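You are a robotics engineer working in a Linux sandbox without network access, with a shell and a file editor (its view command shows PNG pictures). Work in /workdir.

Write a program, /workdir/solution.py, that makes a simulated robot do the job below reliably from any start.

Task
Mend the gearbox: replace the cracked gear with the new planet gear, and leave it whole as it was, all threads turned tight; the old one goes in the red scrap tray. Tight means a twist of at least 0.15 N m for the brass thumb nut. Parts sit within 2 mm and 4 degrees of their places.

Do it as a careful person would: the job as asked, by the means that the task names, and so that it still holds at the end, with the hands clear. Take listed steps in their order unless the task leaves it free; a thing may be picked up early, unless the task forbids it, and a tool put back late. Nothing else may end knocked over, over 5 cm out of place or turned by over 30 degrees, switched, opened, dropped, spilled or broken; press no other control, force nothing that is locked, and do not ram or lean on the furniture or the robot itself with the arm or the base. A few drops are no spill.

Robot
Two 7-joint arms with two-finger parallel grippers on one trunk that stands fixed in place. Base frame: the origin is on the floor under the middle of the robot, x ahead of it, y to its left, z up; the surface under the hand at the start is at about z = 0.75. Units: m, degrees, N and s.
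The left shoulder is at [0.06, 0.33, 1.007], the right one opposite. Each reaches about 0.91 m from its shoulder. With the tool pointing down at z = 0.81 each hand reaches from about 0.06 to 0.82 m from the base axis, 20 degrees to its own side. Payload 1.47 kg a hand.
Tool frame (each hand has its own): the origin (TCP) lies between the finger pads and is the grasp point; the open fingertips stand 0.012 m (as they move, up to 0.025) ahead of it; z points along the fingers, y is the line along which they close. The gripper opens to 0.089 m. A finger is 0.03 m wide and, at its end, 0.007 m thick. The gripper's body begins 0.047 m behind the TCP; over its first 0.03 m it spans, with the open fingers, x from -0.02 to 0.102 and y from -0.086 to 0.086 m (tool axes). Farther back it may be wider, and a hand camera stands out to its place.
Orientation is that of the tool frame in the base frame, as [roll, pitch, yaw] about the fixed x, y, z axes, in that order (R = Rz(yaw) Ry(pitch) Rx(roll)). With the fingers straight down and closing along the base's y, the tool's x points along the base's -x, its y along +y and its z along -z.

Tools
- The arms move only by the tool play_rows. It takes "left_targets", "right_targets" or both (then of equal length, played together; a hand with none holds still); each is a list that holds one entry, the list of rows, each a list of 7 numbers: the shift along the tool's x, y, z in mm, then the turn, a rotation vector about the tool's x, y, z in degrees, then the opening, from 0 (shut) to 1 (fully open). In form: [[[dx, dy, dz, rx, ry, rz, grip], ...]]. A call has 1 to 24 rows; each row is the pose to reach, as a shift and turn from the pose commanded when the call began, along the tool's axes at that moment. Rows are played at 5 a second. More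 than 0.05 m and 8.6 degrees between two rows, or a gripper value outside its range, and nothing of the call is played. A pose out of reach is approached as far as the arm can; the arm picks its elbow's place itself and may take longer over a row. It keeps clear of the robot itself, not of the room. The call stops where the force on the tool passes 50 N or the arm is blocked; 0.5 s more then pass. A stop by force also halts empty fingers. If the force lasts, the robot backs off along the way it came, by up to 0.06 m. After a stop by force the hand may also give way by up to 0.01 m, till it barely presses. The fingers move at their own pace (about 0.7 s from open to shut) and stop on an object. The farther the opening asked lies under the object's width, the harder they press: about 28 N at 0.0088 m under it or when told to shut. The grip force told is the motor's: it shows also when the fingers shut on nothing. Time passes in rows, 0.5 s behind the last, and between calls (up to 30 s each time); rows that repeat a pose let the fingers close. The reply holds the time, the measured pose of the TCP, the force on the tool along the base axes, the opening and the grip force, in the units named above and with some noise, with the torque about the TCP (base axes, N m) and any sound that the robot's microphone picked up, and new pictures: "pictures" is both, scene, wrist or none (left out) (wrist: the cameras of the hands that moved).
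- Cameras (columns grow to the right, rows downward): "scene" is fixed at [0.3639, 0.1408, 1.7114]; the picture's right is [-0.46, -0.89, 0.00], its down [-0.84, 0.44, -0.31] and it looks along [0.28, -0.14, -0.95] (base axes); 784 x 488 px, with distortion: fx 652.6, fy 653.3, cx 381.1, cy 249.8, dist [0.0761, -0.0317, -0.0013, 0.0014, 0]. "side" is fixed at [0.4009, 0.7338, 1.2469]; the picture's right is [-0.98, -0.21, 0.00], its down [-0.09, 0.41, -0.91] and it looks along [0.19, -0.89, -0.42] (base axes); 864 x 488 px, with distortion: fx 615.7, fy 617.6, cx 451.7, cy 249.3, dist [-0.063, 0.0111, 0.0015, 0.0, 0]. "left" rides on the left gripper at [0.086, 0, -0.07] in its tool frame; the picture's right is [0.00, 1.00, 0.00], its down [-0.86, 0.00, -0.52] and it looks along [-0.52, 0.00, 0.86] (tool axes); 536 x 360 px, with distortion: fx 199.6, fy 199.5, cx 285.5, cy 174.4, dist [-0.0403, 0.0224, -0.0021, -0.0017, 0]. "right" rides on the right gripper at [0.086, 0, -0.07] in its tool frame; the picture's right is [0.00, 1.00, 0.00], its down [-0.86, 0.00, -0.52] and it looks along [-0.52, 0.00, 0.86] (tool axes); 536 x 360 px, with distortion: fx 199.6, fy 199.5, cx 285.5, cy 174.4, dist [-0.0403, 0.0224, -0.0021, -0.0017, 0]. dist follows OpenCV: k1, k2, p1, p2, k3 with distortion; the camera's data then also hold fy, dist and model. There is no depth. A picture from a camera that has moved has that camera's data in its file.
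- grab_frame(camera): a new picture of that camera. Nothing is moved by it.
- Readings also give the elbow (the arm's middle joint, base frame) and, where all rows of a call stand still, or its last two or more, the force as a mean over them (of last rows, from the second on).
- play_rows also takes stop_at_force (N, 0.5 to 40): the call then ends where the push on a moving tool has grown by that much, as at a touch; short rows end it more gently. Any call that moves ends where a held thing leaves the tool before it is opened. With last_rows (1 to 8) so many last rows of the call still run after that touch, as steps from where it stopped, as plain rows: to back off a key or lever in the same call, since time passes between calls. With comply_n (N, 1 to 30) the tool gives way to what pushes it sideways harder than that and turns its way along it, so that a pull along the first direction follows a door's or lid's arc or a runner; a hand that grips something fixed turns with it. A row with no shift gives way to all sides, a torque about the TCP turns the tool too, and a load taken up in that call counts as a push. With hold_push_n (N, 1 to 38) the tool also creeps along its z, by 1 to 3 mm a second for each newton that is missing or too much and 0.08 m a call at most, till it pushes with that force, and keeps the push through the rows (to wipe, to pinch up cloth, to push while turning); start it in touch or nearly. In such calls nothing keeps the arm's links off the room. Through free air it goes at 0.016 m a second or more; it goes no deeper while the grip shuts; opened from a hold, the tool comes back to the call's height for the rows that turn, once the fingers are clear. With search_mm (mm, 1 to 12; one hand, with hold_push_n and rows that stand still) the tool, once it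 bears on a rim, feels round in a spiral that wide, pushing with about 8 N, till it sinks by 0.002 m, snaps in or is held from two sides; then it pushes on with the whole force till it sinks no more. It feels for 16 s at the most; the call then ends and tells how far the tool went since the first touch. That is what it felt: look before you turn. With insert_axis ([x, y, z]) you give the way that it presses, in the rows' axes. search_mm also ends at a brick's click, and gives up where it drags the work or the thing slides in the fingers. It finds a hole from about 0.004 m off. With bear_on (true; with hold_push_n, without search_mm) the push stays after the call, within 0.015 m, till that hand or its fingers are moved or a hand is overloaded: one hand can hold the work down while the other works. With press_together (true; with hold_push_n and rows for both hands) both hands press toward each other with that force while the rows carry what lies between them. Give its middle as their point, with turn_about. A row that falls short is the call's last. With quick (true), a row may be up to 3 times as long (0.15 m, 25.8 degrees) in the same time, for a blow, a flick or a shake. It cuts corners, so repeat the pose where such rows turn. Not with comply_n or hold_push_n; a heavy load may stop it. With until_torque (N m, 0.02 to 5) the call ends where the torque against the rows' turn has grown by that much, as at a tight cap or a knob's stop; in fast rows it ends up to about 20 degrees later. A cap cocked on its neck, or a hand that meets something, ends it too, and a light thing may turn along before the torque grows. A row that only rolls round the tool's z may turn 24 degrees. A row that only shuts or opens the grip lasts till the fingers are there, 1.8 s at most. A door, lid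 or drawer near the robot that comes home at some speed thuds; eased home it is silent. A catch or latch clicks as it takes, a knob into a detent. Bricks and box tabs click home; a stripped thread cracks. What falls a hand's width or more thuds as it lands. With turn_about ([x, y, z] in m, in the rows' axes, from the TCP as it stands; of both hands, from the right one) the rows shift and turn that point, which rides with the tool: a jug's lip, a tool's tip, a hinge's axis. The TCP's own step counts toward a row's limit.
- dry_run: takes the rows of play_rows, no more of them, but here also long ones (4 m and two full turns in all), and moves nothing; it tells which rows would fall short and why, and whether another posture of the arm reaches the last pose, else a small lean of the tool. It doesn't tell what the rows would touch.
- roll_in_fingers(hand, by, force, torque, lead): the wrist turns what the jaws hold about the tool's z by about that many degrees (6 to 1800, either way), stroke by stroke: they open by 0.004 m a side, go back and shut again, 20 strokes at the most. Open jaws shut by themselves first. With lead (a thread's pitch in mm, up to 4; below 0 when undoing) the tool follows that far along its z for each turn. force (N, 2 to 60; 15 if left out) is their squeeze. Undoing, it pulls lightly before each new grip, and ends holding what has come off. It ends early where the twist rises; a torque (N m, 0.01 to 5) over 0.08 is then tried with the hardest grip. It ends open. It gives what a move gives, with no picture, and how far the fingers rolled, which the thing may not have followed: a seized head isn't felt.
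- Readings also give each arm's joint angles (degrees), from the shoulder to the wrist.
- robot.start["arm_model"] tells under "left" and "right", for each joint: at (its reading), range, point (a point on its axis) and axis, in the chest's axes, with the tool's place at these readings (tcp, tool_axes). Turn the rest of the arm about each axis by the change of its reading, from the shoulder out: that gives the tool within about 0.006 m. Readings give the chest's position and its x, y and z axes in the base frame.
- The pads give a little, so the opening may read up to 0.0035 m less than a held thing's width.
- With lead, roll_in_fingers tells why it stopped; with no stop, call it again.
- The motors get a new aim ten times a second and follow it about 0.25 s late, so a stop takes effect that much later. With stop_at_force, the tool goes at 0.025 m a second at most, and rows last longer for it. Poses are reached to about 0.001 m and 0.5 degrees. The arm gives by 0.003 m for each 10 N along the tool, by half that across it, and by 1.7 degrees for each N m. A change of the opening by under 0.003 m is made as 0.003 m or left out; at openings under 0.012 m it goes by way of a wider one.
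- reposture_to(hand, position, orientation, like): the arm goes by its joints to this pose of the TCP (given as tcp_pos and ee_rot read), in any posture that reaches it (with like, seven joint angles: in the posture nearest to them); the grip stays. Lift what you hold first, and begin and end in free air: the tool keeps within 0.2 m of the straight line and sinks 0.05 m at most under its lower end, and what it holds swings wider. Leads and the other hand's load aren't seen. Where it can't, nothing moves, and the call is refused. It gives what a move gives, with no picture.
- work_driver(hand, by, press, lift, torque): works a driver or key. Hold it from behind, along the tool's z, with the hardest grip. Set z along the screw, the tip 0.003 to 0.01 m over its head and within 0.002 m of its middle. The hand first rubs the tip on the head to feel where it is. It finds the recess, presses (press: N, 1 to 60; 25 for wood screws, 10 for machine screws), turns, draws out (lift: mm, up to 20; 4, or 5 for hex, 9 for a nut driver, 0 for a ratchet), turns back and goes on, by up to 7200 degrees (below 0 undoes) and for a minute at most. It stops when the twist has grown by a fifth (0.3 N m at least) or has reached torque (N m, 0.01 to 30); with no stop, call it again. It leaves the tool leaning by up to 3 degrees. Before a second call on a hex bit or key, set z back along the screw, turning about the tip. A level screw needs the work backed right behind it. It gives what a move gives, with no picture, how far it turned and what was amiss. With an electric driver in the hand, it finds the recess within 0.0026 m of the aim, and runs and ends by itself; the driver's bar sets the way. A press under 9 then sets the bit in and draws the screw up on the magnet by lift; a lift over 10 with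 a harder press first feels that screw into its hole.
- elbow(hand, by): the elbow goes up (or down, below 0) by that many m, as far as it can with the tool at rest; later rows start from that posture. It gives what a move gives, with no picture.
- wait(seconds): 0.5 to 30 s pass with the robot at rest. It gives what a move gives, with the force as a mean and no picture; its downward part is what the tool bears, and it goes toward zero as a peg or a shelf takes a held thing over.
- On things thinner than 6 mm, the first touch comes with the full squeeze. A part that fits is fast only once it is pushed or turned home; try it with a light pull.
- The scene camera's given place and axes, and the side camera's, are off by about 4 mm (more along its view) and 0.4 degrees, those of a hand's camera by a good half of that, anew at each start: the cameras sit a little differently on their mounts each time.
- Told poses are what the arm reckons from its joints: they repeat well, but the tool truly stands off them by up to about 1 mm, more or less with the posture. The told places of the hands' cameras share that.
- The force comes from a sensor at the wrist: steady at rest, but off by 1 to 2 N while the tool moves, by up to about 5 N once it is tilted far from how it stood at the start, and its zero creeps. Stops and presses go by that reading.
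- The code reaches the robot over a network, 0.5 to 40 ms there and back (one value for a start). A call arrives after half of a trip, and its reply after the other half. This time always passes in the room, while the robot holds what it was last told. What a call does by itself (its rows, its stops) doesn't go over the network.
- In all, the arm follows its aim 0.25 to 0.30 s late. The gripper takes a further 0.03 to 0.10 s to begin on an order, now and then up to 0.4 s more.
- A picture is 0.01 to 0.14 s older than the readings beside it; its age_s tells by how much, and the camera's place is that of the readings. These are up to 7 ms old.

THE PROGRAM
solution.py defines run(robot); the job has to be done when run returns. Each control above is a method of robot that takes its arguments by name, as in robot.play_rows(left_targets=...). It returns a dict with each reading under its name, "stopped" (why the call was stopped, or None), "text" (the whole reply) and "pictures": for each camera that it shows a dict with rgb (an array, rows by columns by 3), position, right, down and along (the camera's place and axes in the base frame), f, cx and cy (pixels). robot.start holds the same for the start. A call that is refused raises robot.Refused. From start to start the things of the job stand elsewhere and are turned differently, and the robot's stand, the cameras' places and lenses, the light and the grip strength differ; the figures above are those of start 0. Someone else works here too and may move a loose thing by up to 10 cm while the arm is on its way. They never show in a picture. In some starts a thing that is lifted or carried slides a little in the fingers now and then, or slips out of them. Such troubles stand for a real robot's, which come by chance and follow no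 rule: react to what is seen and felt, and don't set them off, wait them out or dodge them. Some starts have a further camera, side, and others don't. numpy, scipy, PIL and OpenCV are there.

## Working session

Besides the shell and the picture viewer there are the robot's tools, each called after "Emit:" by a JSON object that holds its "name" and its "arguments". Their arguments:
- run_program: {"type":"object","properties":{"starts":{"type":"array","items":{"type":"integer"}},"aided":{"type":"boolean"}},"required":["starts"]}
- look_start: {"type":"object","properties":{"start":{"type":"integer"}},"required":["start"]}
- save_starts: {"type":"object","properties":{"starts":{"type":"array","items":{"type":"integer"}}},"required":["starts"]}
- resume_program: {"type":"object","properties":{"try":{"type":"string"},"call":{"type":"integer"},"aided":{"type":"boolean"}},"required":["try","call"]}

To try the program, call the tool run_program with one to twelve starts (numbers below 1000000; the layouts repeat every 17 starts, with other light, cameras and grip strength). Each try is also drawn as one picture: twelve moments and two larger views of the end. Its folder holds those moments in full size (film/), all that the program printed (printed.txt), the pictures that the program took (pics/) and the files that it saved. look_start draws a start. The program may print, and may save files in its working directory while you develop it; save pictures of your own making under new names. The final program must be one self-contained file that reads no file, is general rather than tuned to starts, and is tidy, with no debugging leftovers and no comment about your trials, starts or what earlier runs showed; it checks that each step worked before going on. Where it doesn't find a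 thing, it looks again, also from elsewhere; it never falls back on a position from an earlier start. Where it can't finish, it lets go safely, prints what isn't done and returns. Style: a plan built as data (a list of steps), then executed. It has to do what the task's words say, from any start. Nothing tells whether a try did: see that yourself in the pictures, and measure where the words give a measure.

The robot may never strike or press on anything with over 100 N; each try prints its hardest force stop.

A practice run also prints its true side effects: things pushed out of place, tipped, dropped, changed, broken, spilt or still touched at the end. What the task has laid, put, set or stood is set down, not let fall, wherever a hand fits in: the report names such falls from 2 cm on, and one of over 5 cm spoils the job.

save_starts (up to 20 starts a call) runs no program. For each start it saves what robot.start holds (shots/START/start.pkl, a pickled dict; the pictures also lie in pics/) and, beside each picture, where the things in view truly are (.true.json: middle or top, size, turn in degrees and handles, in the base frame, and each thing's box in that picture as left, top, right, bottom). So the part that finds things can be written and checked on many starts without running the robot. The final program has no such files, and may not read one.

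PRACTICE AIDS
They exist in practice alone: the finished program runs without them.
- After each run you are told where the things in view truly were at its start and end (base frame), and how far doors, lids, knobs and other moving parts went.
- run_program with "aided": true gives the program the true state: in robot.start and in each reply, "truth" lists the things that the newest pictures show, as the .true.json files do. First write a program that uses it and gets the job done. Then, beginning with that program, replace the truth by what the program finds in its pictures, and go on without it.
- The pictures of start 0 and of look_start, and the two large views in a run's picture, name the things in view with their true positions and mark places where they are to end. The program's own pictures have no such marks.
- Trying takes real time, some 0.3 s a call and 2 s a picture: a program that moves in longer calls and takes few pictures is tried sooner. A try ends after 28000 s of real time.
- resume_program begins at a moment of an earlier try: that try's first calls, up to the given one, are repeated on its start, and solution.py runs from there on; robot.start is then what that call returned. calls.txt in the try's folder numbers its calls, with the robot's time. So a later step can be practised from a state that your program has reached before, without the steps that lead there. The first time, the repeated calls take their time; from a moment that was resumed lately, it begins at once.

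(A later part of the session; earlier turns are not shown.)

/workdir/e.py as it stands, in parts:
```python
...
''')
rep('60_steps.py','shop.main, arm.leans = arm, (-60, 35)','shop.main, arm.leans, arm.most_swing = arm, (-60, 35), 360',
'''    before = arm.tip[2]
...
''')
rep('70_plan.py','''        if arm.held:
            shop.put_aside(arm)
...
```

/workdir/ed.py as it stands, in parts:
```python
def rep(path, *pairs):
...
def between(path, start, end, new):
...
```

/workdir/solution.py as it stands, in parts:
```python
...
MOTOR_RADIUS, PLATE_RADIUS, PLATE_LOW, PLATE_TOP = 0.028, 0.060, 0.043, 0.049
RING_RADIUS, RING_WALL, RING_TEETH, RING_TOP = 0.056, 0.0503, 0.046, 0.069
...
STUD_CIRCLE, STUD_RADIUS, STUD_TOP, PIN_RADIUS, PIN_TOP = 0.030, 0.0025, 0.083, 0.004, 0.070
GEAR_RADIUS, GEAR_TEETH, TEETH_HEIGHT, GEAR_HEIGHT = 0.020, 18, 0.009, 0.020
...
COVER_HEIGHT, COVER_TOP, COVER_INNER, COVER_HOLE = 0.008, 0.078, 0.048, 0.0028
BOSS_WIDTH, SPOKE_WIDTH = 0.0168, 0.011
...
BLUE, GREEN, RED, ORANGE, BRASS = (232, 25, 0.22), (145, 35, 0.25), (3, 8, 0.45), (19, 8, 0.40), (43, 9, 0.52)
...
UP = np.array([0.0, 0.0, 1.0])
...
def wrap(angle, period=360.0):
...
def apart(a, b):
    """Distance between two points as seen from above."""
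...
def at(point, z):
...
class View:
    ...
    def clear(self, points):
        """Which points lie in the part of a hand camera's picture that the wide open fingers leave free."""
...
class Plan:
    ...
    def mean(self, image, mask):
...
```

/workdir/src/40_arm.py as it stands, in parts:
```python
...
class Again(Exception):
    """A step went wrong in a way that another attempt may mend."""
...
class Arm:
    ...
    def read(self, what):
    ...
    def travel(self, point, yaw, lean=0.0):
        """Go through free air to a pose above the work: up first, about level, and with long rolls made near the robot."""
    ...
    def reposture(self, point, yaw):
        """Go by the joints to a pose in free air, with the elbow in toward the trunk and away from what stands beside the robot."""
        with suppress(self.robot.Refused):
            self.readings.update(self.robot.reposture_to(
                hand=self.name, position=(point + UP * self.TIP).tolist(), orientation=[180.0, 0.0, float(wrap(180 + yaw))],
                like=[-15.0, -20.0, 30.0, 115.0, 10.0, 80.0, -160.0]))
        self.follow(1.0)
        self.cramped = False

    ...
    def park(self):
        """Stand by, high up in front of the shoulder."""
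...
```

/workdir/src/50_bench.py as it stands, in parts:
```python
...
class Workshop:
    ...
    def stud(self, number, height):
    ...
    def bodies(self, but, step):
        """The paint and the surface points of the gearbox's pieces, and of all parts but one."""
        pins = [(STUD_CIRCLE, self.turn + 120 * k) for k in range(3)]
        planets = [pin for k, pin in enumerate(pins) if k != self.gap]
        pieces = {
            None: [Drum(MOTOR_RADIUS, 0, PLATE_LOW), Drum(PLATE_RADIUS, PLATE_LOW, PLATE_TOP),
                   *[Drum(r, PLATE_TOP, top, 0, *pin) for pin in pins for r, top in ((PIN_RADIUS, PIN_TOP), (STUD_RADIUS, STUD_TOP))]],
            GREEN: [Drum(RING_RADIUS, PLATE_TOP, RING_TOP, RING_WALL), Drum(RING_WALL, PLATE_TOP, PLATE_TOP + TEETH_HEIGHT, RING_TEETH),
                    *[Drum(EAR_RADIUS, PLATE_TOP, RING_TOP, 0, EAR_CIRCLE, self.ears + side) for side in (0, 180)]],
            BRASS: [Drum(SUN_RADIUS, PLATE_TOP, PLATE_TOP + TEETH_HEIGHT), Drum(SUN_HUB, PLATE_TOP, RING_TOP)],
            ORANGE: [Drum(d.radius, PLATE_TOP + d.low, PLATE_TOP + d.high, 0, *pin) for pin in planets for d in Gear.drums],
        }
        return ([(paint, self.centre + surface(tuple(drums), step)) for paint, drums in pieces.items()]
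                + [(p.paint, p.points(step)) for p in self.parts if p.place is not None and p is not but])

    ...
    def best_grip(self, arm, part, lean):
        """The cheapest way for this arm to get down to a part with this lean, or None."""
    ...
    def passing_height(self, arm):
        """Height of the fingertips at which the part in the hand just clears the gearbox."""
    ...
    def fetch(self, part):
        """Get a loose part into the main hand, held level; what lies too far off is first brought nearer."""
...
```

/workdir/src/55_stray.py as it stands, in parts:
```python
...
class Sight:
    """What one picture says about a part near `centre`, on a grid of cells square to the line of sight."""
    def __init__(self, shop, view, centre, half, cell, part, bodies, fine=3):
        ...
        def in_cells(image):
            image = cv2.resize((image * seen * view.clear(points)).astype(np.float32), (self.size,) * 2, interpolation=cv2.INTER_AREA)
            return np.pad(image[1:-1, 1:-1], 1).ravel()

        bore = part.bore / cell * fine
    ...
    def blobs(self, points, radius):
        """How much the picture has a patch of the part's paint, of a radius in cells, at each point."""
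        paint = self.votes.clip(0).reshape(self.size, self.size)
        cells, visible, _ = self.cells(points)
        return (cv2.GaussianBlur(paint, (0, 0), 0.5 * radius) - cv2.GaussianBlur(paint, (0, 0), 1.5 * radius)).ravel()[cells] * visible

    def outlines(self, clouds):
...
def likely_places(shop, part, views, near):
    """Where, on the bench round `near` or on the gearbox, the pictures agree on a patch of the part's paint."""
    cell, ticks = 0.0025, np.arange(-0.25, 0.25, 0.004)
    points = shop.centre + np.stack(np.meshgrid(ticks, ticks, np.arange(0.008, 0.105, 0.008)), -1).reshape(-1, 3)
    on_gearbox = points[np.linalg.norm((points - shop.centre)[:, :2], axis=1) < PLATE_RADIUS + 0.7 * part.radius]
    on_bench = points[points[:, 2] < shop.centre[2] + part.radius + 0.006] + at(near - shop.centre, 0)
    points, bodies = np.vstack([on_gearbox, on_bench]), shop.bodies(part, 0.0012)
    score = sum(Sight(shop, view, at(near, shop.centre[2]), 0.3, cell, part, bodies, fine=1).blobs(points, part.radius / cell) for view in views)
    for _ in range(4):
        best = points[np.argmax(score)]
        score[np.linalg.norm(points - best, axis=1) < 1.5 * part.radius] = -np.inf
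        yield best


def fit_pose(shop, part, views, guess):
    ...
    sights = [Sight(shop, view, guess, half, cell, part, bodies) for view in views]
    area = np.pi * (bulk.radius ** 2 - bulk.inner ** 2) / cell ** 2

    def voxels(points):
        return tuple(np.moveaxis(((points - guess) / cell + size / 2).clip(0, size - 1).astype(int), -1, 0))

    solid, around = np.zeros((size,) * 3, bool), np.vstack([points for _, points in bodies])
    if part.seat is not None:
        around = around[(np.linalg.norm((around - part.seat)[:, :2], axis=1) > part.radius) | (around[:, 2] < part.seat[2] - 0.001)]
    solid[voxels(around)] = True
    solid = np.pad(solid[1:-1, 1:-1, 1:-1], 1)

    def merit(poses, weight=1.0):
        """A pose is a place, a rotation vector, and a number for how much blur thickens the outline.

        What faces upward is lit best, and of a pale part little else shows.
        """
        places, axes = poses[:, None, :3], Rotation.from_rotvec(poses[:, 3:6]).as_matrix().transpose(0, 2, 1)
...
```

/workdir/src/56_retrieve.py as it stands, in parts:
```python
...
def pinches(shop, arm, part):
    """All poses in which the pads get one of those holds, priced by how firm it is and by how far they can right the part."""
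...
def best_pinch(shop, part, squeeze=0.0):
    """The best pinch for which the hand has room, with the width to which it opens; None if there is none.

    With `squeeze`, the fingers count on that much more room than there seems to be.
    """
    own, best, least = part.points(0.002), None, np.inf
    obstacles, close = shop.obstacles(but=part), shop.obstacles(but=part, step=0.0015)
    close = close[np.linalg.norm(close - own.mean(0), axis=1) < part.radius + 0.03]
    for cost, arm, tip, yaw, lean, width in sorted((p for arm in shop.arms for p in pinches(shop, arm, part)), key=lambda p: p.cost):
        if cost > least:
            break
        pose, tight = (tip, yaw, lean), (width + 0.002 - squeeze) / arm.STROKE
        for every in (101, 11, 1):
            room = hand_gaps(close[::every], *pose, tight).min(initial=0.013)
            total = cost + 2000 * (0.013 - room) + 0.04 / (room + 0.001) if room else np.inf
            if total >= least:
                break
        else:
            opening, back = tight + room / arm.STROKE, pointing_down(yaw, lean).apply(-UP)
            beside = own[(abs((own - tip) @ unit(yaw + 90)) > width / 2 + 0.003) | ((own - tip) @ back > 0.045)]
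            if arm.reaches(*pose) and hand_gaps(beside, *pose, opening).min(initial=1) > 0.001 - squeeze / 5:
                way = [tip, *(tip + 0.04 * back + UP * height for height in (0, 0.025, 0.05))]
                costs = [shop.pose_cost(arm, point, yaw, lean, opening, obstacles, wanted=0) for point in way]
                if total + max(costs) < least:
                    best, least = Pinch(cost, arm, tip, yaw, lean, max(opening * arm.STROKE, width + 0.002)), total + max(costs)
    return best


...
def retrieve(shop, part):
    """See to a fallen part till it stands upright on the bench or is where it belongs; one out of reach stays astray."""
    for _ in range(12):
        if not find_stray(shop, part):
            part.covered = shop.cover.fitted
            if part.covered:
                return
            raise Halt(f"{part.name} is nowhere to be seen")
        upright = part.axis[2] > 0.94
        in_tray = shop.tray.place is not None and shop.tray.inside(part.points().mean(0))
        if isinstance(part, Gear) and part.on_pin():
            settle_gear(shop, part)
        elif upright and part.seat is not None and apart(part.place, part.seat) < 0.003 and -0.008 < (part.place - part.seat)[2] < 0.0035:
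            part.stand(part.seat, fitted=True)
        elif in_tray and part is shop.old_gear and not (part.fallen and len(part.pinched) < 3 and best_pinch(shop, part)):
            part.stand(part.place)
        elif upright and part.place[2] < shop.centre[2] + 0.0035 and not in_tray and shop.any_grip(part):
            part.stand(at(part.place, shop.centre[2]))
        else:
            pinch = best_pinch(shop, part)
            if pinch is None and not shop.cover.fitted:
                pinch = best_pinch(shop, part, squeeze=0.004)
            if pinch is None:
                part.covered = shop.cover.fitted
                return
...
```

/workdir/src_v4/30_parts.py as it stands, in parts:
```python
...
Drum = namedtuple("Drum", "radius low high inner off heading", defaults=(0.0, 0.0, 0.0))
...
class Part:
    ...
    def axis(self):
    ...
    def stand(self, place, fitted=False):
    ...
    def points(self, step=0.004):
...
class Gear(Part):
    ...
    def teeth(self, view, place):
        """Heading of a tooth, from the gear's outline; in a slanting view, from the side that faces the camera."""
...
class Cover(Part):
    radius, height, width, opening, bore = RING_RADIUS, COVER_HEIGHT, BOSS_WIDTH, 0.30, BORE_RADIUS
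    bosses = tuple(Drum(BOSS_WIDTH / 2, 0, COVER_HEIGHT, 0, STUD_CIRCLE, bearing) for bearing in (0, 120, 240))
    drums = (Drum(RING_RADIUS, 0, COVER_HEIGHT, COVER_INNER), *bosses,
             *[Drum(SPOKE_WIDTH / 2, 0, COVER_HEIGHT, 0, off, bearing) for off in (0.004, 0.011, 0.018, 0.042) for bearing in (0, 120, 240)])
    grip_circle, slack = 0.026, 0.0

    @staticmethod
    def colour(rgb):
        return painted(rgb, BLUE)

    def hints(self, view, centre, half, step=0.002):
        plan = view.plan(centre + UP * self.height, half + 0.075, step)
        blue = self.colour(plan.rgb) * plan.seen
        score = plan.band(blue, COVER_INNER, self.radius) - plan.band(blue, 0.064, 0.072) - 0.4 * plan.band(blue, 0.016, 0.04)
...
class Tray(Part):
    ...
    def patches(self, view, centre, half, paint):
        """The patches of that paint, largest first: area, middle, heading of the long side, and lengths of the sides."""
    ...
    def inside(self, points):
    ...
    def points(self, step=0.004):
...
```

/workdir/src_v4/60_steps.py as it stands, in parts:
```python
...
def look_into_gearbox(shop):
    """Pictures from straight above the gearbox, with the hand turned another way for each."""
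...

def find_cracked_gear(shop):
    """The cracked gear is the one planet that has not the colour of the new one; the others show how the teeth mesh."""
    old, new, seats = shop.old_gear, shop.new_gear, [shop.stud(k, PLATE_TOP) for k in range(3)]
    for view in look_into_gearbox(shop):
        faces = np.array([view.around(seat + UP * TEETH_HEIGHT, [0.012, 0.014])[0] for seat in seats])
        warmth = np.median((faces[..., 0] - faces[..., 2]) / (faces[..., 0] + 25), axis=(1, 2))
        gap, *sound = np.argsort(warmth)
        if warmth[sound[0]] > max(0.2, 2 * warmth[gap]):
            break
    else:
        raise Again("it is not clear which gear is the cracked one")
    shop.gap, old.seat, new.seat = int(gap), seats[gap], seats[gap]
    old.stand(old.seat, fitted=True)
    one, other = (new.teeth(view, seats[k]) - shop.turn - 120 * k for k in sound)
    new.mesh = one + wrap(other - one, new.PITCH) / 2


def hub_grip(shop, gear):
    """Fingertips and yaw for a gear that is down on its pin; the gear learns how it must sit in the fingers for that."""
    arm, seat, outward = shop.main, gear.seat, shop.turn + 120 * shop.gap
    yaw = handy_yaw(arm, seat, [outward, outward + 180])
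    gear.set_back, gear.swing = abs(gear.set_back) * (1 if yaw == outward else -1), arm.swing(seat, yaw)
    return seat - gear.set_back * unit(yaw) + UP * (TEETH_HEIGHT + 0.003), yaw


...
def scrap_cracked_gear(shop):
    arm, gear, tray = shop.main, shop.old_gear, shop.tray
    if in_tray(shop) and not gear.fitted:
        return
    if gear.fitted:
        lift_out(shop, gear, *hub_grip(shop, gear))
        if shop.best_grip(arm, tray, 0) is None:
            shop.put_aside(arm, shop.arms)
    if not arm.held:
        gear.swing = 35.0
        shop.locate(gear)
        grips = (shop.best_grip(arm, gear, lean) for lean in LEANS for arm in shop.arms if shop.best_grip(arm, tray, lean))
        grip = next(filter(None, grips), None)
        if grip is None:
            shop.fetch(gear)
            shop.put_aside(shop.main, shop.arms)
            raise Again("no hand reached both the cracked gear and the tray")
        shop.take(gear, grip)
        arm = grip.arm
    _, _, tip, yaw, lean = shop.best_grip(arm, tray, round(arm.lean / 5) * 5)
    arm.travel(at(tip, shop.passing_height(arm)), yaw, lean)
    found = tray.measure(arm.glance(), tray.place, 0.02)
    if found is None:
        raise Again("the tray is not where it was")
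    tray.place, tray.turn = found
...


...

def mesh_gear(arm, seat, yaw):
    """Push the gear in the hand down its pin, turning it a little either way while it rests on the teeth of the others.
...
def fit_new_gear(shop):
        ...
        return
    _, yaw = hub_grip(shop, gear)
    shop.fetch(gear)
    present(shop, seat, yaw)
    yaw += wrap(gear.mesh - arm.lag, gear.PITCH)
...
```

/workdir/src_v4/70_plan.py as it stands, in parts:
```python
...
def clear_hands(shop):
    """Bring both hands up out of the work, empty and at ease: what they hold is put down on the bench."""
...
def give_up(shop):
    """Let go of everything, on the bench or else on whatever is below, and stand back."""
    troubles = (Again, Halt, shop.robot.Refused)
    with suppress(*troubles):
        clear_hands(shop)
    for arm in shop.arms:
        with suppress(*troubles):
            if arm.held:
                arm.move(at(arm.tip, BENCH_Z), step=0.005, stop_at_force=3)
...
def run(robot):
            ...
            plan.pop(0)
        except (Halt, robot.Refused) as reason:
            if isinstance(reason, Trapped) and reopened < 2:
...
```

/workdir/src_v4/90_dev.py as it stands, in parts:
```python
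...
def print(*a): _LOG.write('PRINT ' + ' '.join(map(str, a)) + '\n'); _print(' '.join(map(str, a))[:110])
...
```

```bash
cd /workdir && cat ed.py && cp -r src src_v5 && python3 - <<'E'
import glob,re
src=''.join(open(f).read() for f in sorted(glob.glob('src/[0-8]*.py')))
names=set(re.findall(r'\b[A-Za-z_][A-Za-z_0-9]*\b',src))
for n in sorted(names):
    if len(re.findall(r'\b'+n+r'\b',src))==1 and (n.isupper() or re.search(r'(def|class) '+n+r'\b',src) or re.search(r'self\.'+n+r'\b',src)): print('once:',n)
for f in sorted(glob.glob('src/[0-8]*.py')):
    for i,l in enumerate(open(f),1):
        if len(l.rstrip())>130: print(f,i,len(l.rstrip()))
import collections
print(collections.Counter(min(len(l)//10*10,150) for l in src.splitlines()))
E
python3 -m pyflakes --version; grep -c "" runs/024_start*/log.txt | head -3; grep -h -A12 "STEP 8" runs/024_start*/log.txt | grep -c pictures=wrist
```

```text
def rep(path, *pairs):
    path='/workdir/src/'+path; s=open(path).read()
    for a,b in zip(pairs[::2],pairs[1::2]):
        assert s.count(a)==1,(path,s.count(a),a[:70]); s=s.replace(a,b)
    open(path,'w').write(s)
def between(path, start, end, new):
    path='/workdir/src/'+path; s=open(path).read()
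    assert s.count(start)==1,(path,s.count(start),start); i=s.index(start); j=s.index(end,i+len(start)) if end else len(s)
    open(path,'w').write(s[:i]+new+s[j:])
once: BORDER_REPLICATE
once: CC_STAT_AREA
once: CC_STAT_LEFT
once: CHAIN_APPROX_SIMPLE
once: D
once: DIST_L2
once: INTER_AREA
once: INTER_CUBIC
once: MORPH_BLACKHAT
once: MORPH_CLOSE
once: MORPH_ELLIPSE
once: MORPH_GRADIENT
once: N
once: RETR_EXTERNAL
src/30_parts.py 179 141
src/40_arm.py 224 132
src/50_bench.py 52 135
src/50_bench.py 53 136
src/55_stray.py 34 134
src/55_stray.py 60 135
src/55_stray.py 83 145
src/55_stray.py 104 132
src/56_retrieve.py 54 133
src/56_retrieve.py 119 138
Counter({0: 334, 20: 261, 30: 206, 40: 168, 60: 148, 50: 145, 70: 128, 10: 106, 90: 98, 80: 91, 100: 89, 110: 65, 120: 58, 130: 11, 140: 2})
runs/024_start30/log.txt:795
runs/024_start33/log.txt:624
runs/024_start36/log.txt:639
24
python3.13: No module named pyflakes
```

```bash
cd /workdir && cat src/90_dev.py | cut -c1-220; cat ev.py | head -40; cat summ.py | head -30
```

```text
# ======== development harness (not part of the final program)
import pickle as _pk, base64 as _b64, traceback as _tb, time as _time, io as _io
_LOG = open('log.txt', 'w', buffering=1)
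def _r(v):
    if isinstance(v, np.ndarray): return np.array2string(v * (1000 if v.shape == (3,) else 1), precision=1, suppress_small=True, max_line_width=300, threshold=12)
    if isinstance(v, (float, np.floating)): return f'{v:.4g}'
    if isinstance(v, (list, tuple)): return '(' + ','.join(_r(x) for x in v[:6]) + ')'
    if isinstance(v, (Part, Arm)): return v.name.replace('the ', '')
    if isinstance(v, Rotation): return 'axis' + np.array2string(v.apply(UP), precision=2)
    if isinstance(v, View): return f"pic{v.picture.get('_n')}"
    if isinstance(v, Workshop) or callable(v): return ''
    return str(v)[:80]
class _Proxy:
    def __init__(s, robot): s._robot, s.n, s.start, s.Refused, s.truth, s.t, s.elb = robot, 0, robot.start, robot.Refused, {}, 0, 0
    def __getattr__(s, name):
        def call(**k):
            o = getattr(s._robot, name)(**k); s.n += 1; s.t = o.get('time', s.t)
            h = k.get('hand') or ('left' if 'left_targets' in k else 'right')
            line = f"    #{s.n} t{s.t:.0f} {name[:4]} "
            if h + '_tcp_pos' in o:
                rows = k.get(h + '_targets', [[[]]])[0]
                line += f"{h[0]} n{len(rows)} {np.round(rows[-1], 1).tolist()} -> {np.round(np.array(o[h + '_tcp_pos']) * 1000, 1).tolist()} {o[h + '_ee_rot']} F{o[h + '_force']} T{o[h + '_torque'][2]} w{o[h + '_gripper_
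                s.elb = min(s.elb, o['right_elbow'][1])
            line += ' ' + ' '.join(f'{a}={b}' for a, b in k.items() if a not in ('left_targets', 'right_targets', 'position', 'orientation', 'like', 'hand'))
            extra = ' | '.join(l for l in o['text'].split('\n') if l and not l.startswith(('left_', 'right_', 'chest', 'time', 'left j', 'right j', 'truth', 'picture', 'Picture')))
            _LOG.write(line + (' || ' + extra[:330] if extra else '') + '\n')
            for c, P in (o.get('pictures') or {}).items():
                P['_n'] = s.n
                _pk.dump({'pic': {**P, 'rgb': cv2.imencode('.png', P['rgb'])[1]}, 'last': {a: b for a, b in o.items() if a not in ('pictures', 'arm_model')}}, open(f'p{s.n}.pkl', 'wb'))
                if o.get('truth'): _LOG.write('      truth ' + '; '.join(f"{t['name'][:7]} {[round(1000 * x) for x in t['centre']]} {t['yaw']:.0f}/{t['tilt']:.0f}" for t in o['truth'] if 'centre' in t and t['name'].split
            return o
        return call
def _trace(owner, name):
    f = owner[name] if isinstance(owner, dict) else owner.__dict__[name]
    def g(*a, **k):
        t = _time.process_time()
        try: out = f(*a, **k)
        except Exception as e:
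            _LOG.write(f"  {name}({','.join(_r(x) for x in a)}) !! {e!r}\n"); raise
        _LOG.write(f"  {name}({','.join(_r(x) for x in a)}) = {_r(out)} [{_time.process_time() - t:.1f}s]\n")
        return out
    owner.__setitem__(name, g) if isinstance(owner, dict) else setattr(owner, name, g)
for _o, _names in [(globals(), TRACE_FUNCS), (Workshop, TRACE_SHOP)] + [(c, 'measure measure_held hints teeth') for c in (Part, Nut, Gear, Cover, Tray)]:
    for _n in _names.split():
        if _n in (_o if isinstance(_o, dict) else _o.__dict__): _trace(_o, _n)
def _dump(shop):
    ids = {id(x): ('part', i) for i, x in enumerate(shop.parts)}; ids.update({id(x): ('arm', i) for i, x in enumerate(shop.arms)})
    def enc(v):
        if id(v) in ids: return {'@': ids[id(v)]}
        if isinstance(v, dict): return {'D': [(enc(a), enc(b)) for a, b in v.items()]}
        if isinstance(v, list): return [enc(x) for x in v]
        return v
    keep = lambda o: {k: enc(v) for k, v in vars(o).items() if k not in ('robot', 'readings', 'grid') and not isinstance(v, View)}
    return [keep(o) for o in (shop, *shop.arms, *shop.parts)]
def _restore(shop, state):
    objs = [shop, *shop.arms, *shop.parts]; T = {'part': list(shop.parts), 'arm': list(shop.arms)}
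    def dec(v):
        if isinstance(v, dict): return T[v['@'][0]][v['@'][1]] if '@' in v else {dec(a): dec(b) for a, b in v['D']}
        return [dec(x) for x in v] if isinstance(v, list) else v
    for o, d in zip(objs, state): vars(o).update({k: dec(v) for k, v in d.items() if k != 'paint'})
    t = np.arange(-160, 161) * 0.002
    shop.grid = shop.centre + np.stack([*np.meshgrid(t, t), np.zeros((321, 321))], -1)
_attempt, _run, _make_plan, _step = attempt, run, make_plan, [0]
def make_plan(swapped=False): return _make_plan(True) if swapped else _make_plan()[FIRST:LAST]
def attempt(shop, step, arguments):
    import zlib
    i = FIRST + _step[0]; _step[0] += 1
    if STATE and i == FIRST: _restore(shop, _pk.loads(zlib.decompress(_b64.b64decode(STATE))))
    _LOG.write(f'STEP {i} {step.__name__}{arguments} after call {shop.robot.n} t{shop.robot.t:.0f}\n')
    open(f'state{i}.txt', 'w').write(_b64.b64encode(zlib.compress(_pk.dumps(_dump(shop)))).decode())
    return _attempt(shop, globals().get('dev_' + step.__name__, step), arguments)
_print = print
def print(*a): _LOG.write('PRINT ' + ' '.join(map(str, a)) + '\n'); _print(' '.join(map(str, a))[:110])
def run(robot):
    p = _Proxy(robot); p.n = CALL0
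    try: _run(p)
    except Exception: _LOG.write(_tb.format_exc()); _print(_tb.format_exc()[-300:])
    _print(f't={p.t:.0f} calls={p.n} right elbow min {p.elb}')
#!/usr/bin/env python3
"""ev.py RUN [from_line to_line]: the events of a run"""
import sys,re,glob
for d in sorted(glob.glob(f'runs/{sys.argv[1]}' + ('' if 'start' in sys.argv[1] else '_start*')),key=lambda d:int(d.split('start')[1])):
    L=open(d+'/log.txt').read().split('\n'); print('==',d); tr=''; step=''; fit=''
    for i,l in enumerate(L):
        if l.startswith('      truth'): tr=l
        elif l.startswith('STEP'): step=l.split()[1]
        elif l.startswith('  fit_pose'):
            fit=re.sub(r' +',' ',l.split(' = ')[-1])
            nxt=next(x for x in L[i+1:] if not x.startswith(('    #','      truth')))
            if not nxt.startswith(('  fit_pose','  survey')):
                import numpy as np
                m=re.search(r'\[([^\]]*)\],axis',fit); p=np.array(m.group(1).split(),float)
                ts=[(t,np.array(eval(t[t.index('['):t.index(']')+1]))) for t in tr[12:].split('; ')]
                print('  fit',fit[:-7],'| true',min(ts,key=lambda t:np.linalg.norm(t[1]-p-[0,0,6]))[0])
        elif l.startswith(('INJ','PRINT','  best_pinch','Traceback')) or ('!!' in l and 'slipped' not in l):
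            if 'slipped' in l and L[i-1].startswith(('INJ','  ')) and any(x.startswith('INJ') for x in L[i-6:i]): continue
            print(f' {i+1}[{step}]',re.sub(r' +',' ',l)[:150])
        elif 'leant' in l or 'blocked' in l or 'out of reach' in l or 'short' in l: print(f' {i+1}[{step}]',l.split()[0],l.split('||')[-1][:130])
#!/usr/bin/env python3
import sys,glob,re
for d in sorted(glob.glob(f'runs/{sys.argv[1]}_start*'),key=lambda d:int(d.split('start')[1])):
    L=open(d+'/log.txt').read().split('\n'); step=''; ev=[]
    for l in L:
        if l.startswith('STEP'): step=l.split()[1]
        elif l.startswith('PRINT'): ev.append(f'[{step}] '+l[6:].split('; not done')[0])
        elif 'leant' in l or 'blocked' in l or 'out of reach' in l: ev.append(f'[{step}] {l.split()[0]} '+l.split('||')[1][:70])
        elif l.startswith('Traceback'): ev.append(f'[{step}] CRASH '+L[-2])
    tw=re.findall(r'twist_home.* = (\S+)','\n'.join(L)); srch=len(re.findall('search_mm=','\n'.join(L)))
    print(d[5:],'twist',[round(float(t),2) for t in tw],'searches',srch,'|',' '.join(ev))
```

```bash
cd /workdir && python3 - <<'E'
from ed import *
between('60_steps.py','def find_cracked_gear(shop):','def hub_grip(shop, gear):','''def find_cracked_gear(shop):
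    """The cracked gear is the one planet that has not the colour of the new one."""
    old, new, seats = shop.old_gear, shop.new_gear, [shop.stud(k, PLATE_TOP) for k in range(3)]
    for view in look_into_gearbox(shop):
        faces = np.array([view.around(seat + UP * TEETH_HEIGHT, [0.012, 0.014])[0] for seat in seats])
        warmth = np.median((faces[..., 0] - faces[..., 2]) / (faces[..., 0] + 25), axis=(1, 2))
        gap, next_palest, _ = np.argsort(warmth)
        if warmth[next_palest] > max(0.2, 2 * warmth[gap]):
            shop.gap, old.seat, new.seat = int(gap), seats[gap], seats[gap]
            old.stand(old.seat, fitted=True)
            return
    raise Again("it is not clear which gear is the cracked one")


''')
rep('60_steps.py',
'''def mesh_gear(arm, seat, yaw):''','''def read_mesh(shop):
    """How the teeth of the two sound planets stand to the line from the sun gear to their pins."""
    gear, view = shop.new_gear, next(look_into_gearbox(shop))
    one, other = (gear.teeth(view, shop.stud(k, PLATE_TOP)) - shop.turn - 120 * k for k in range(3) if k != shop.gap)
    return one + wrap(other - one, gear.PITCH) / 2


def mesh_gear(arm, seat, yaw):''',
'''    _, yaw = hub_grip(shop, gear)
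    shop.fetch(gear)
''','''    gear.mesh, (_, yaw) = read_mesh(shop), hub_grip(shop, gear)
    shop.fetch(gear)
''',
'''    _, _, tip, yaw, lean = shop.best_grip(arm, tray, round(arm.lean / 5) * 5)
    arm.travel(at(tip, shop.passing_height(arm)), yaw, lean)
''','''    over = shop.best_grip(arm, tray, round(arm.lean / 5) * 5)
    if over is None:
        raise Again(f"the {arm.name} hand does not reach into the tray")
    arm.travel(at(over.tip, shop.passing_height(arm)), over.yaw, over.lean)
''')
rep('70_plan.py',
'''    troubles = (Again, Halt, shop.robot.Refused)
    with suppress(*troubles):
        clear_hands(shop)
    for arm in shop.arms:
        with suppress(*troubles):
''','''    with suppress(Exception):
        clear_hands(shop)
    for arm in shop.arms:
        with suppress(Exception):
''',
'''        with suppress(*troubles):
            arm.park()''','''        with suppress(Exception):
            arm.park()''',
'''        except (Halt, robot.Refused) as reason:''','''        except Exception as reason:''')
rep('30_parts.py',
'''    drums = (Drum(RING_RADIUS, 0, COVER_HEIGHT, COVER_INNER), *bosses,
             *[Drum(SPOKE_WIDTH / 2, 0, COVER_HEIGHT, 0, off, bearing) for off in (0.004, 0.011, 0.018, 0.042) for bearing in (0, 120, 240)])
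''','''    drums = (Drum(RING_RADIUS, 0, COVER_HEIGHT, COVER_INNER), *bosses,
             *[Drum(SPOKE_WIDTH / 2, 0, COVER_HEIGHT, 0, off, bearing)
               for off in (0.004, 0.011, 0.018, 0.042) for bearing in (0, 120, 240)])
''')
rep('40_arm.py',
'''"""Go by the joints to a pose in free air, with the elbow in toward the trunk and away from what stands beside the robot."""''',
'''"""Go by the joints to a pose in free air, with the elbow in toward the trunk, clear of what stands beside it."""''')
rep('50_bench.py',
'''        pieces = {
            None: [Drum(MOTOR_RADIUS, 0, PLATE_LOW), Drum(PLATE_RADIUS, PLATE_LOW, PLATE_TOP),
                   *[Drum(r, PLATE_TOP, top, 0, *pin) for pin in pins for r, top in ((PIN_RADIUS, PIN_TOP), (STUD_RADIUS, STUD_TOP))]],
            GREEN: [Drum(RING_RADIUS, PLATE_TOP, RING_TOP, RING_WALL), Drum(RING_WALL, PLATE_TOP, PLATE_TOP + TEETH_HEIGHT, RING_TEETH),
''','''        pieces = {
            None: [Drum(MOTOR_RADIUS, 0, PLATE_LOW), Drum(PLATE_RADIUS, PLATE_LOW, PLATE_TOP),
                   *[Drum(PIN_RADIUS, PLATE_TOP, PIN_TOP, 0, *pin) for pin in pins],
                   *[Drum(STUD_RADIUS, PLATE_TOP, STUD_TOP, 0, *pin) for pin in pins]],
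            GREEN: [Drum(RING_RADIUS, PLATE_TOP, RING_TOP, RING_WALL),
                    Drum(RING_WALL, PLATE_TOP, PLATE_TOP + TEETH_HEIGHT, RING_TEETH),
''')
rep('55_stray.py',
'''            image = cv2.resize((image * seen * view.clear(points)).astype(np.float32), (self.size,) * 2, interpolation=cv2.INTER_AREA)
            return np.pad(image[1:-1, 1:-1], 1).ravel()
''','''            image = (image * seen * view.clear(points)).astype(np.float32)
            return np.pad(cv2.resize(image, (self.size,) * 2, interpolation=cv2.INTER_AREA)[1:-1, 1:-1], 1).ravel()
''',
'''        cells, visible, _ = self.cells(points)
        return (cv2.GaussianBlur(paint, (0, 0), 0.5 * radius) - cv2.GaussianBlur(paint, (0, 0), 1.5 * radius)).ravel()[cells] * visible
''','''        patches = cv2.GaussianBlur(paint, (0, 0), 0.5 * radius) - cv2.GaussianBlur(paint, (0, 0), 1.5 * radius)
        cells, visible, _ = self.cells(points)
        return patches.ravel()[cells] * visible
''',
'''    score = sum(Sight(shop, view, at(near, shop.centre[2]), 0.3, cell, part, bodies, fine=1).blobs(points, part.radius / cell) for view in views)
''','''    sights = (Sight(shop, view, at(near, shop.centre[2]), 0.3, cell, part, bodies, fine=1) for view in views)
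    score = sum(sight.blobs(points, part.radius / cell) for sight in sights)
''',
'''        around = around[(np.linalg.norm((around - part.seat)[:, :2], axis=1) > part.radius) | (around[:, 2] < part.seat[2] - 0.001)]
''','''        beside_seat = np.linalg.norm((around - part.seat)[:, :2], axis=1) > part.radius
        around = around[beside_seat | (around[:, 2] < part.seat[2] - 0.001)]
''')
rep('56_retrieve.py',
'''    for cost, arm, tip, yaw, lean, width in sorted((p for arm in shop.arms for p in pinches(shop, arm, part)), key=lambda p: p.cost):
''','''    options = [pinch for arm in shop.arms for pinch in pinches(shop, arm, part)]
    for cost, arm, tip, yaw, lean, width in sorted(options, key=lambda pinch: pinch.cost):
''',
'''        upright = part.axis[2] > 0.94
        in_tray = shop.tray.place is not None and shop.tray.inside(part.points().mean(0))
''','''        upright = part.axis[2] > 0.94
        seated = part.seat is not None and apart(part.place, part.seat) < 0.003 and -0.008 < (part.place - part.seat)[2] < 0.0035
        scrapped = shop.tray.place is not None and shop.tray.inside(part.points().mean(0))
''',
'''        elif upright and part.seat is not None and apart(part.place, part.seat) < 0.003 and -0.008 < (part.place - part.seat)[2] < 0.0035:
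''','''        elif upright and seated:
''',
'''        elif in_tray and part is''','''        elif scrapped and part is''',
'''and not in_tray and shop.any_grip''','''and not scrapped and shop.any_grip''')
E
./build.py final && awk 'length>130' solution.py | wc -l; grep -n "#" solution.py | grep -iE "start|trial|try|run|earlier|layout" ; grep -nE "open\(|pickle|truth" solution.py
```

```text
1923 lines
0
```

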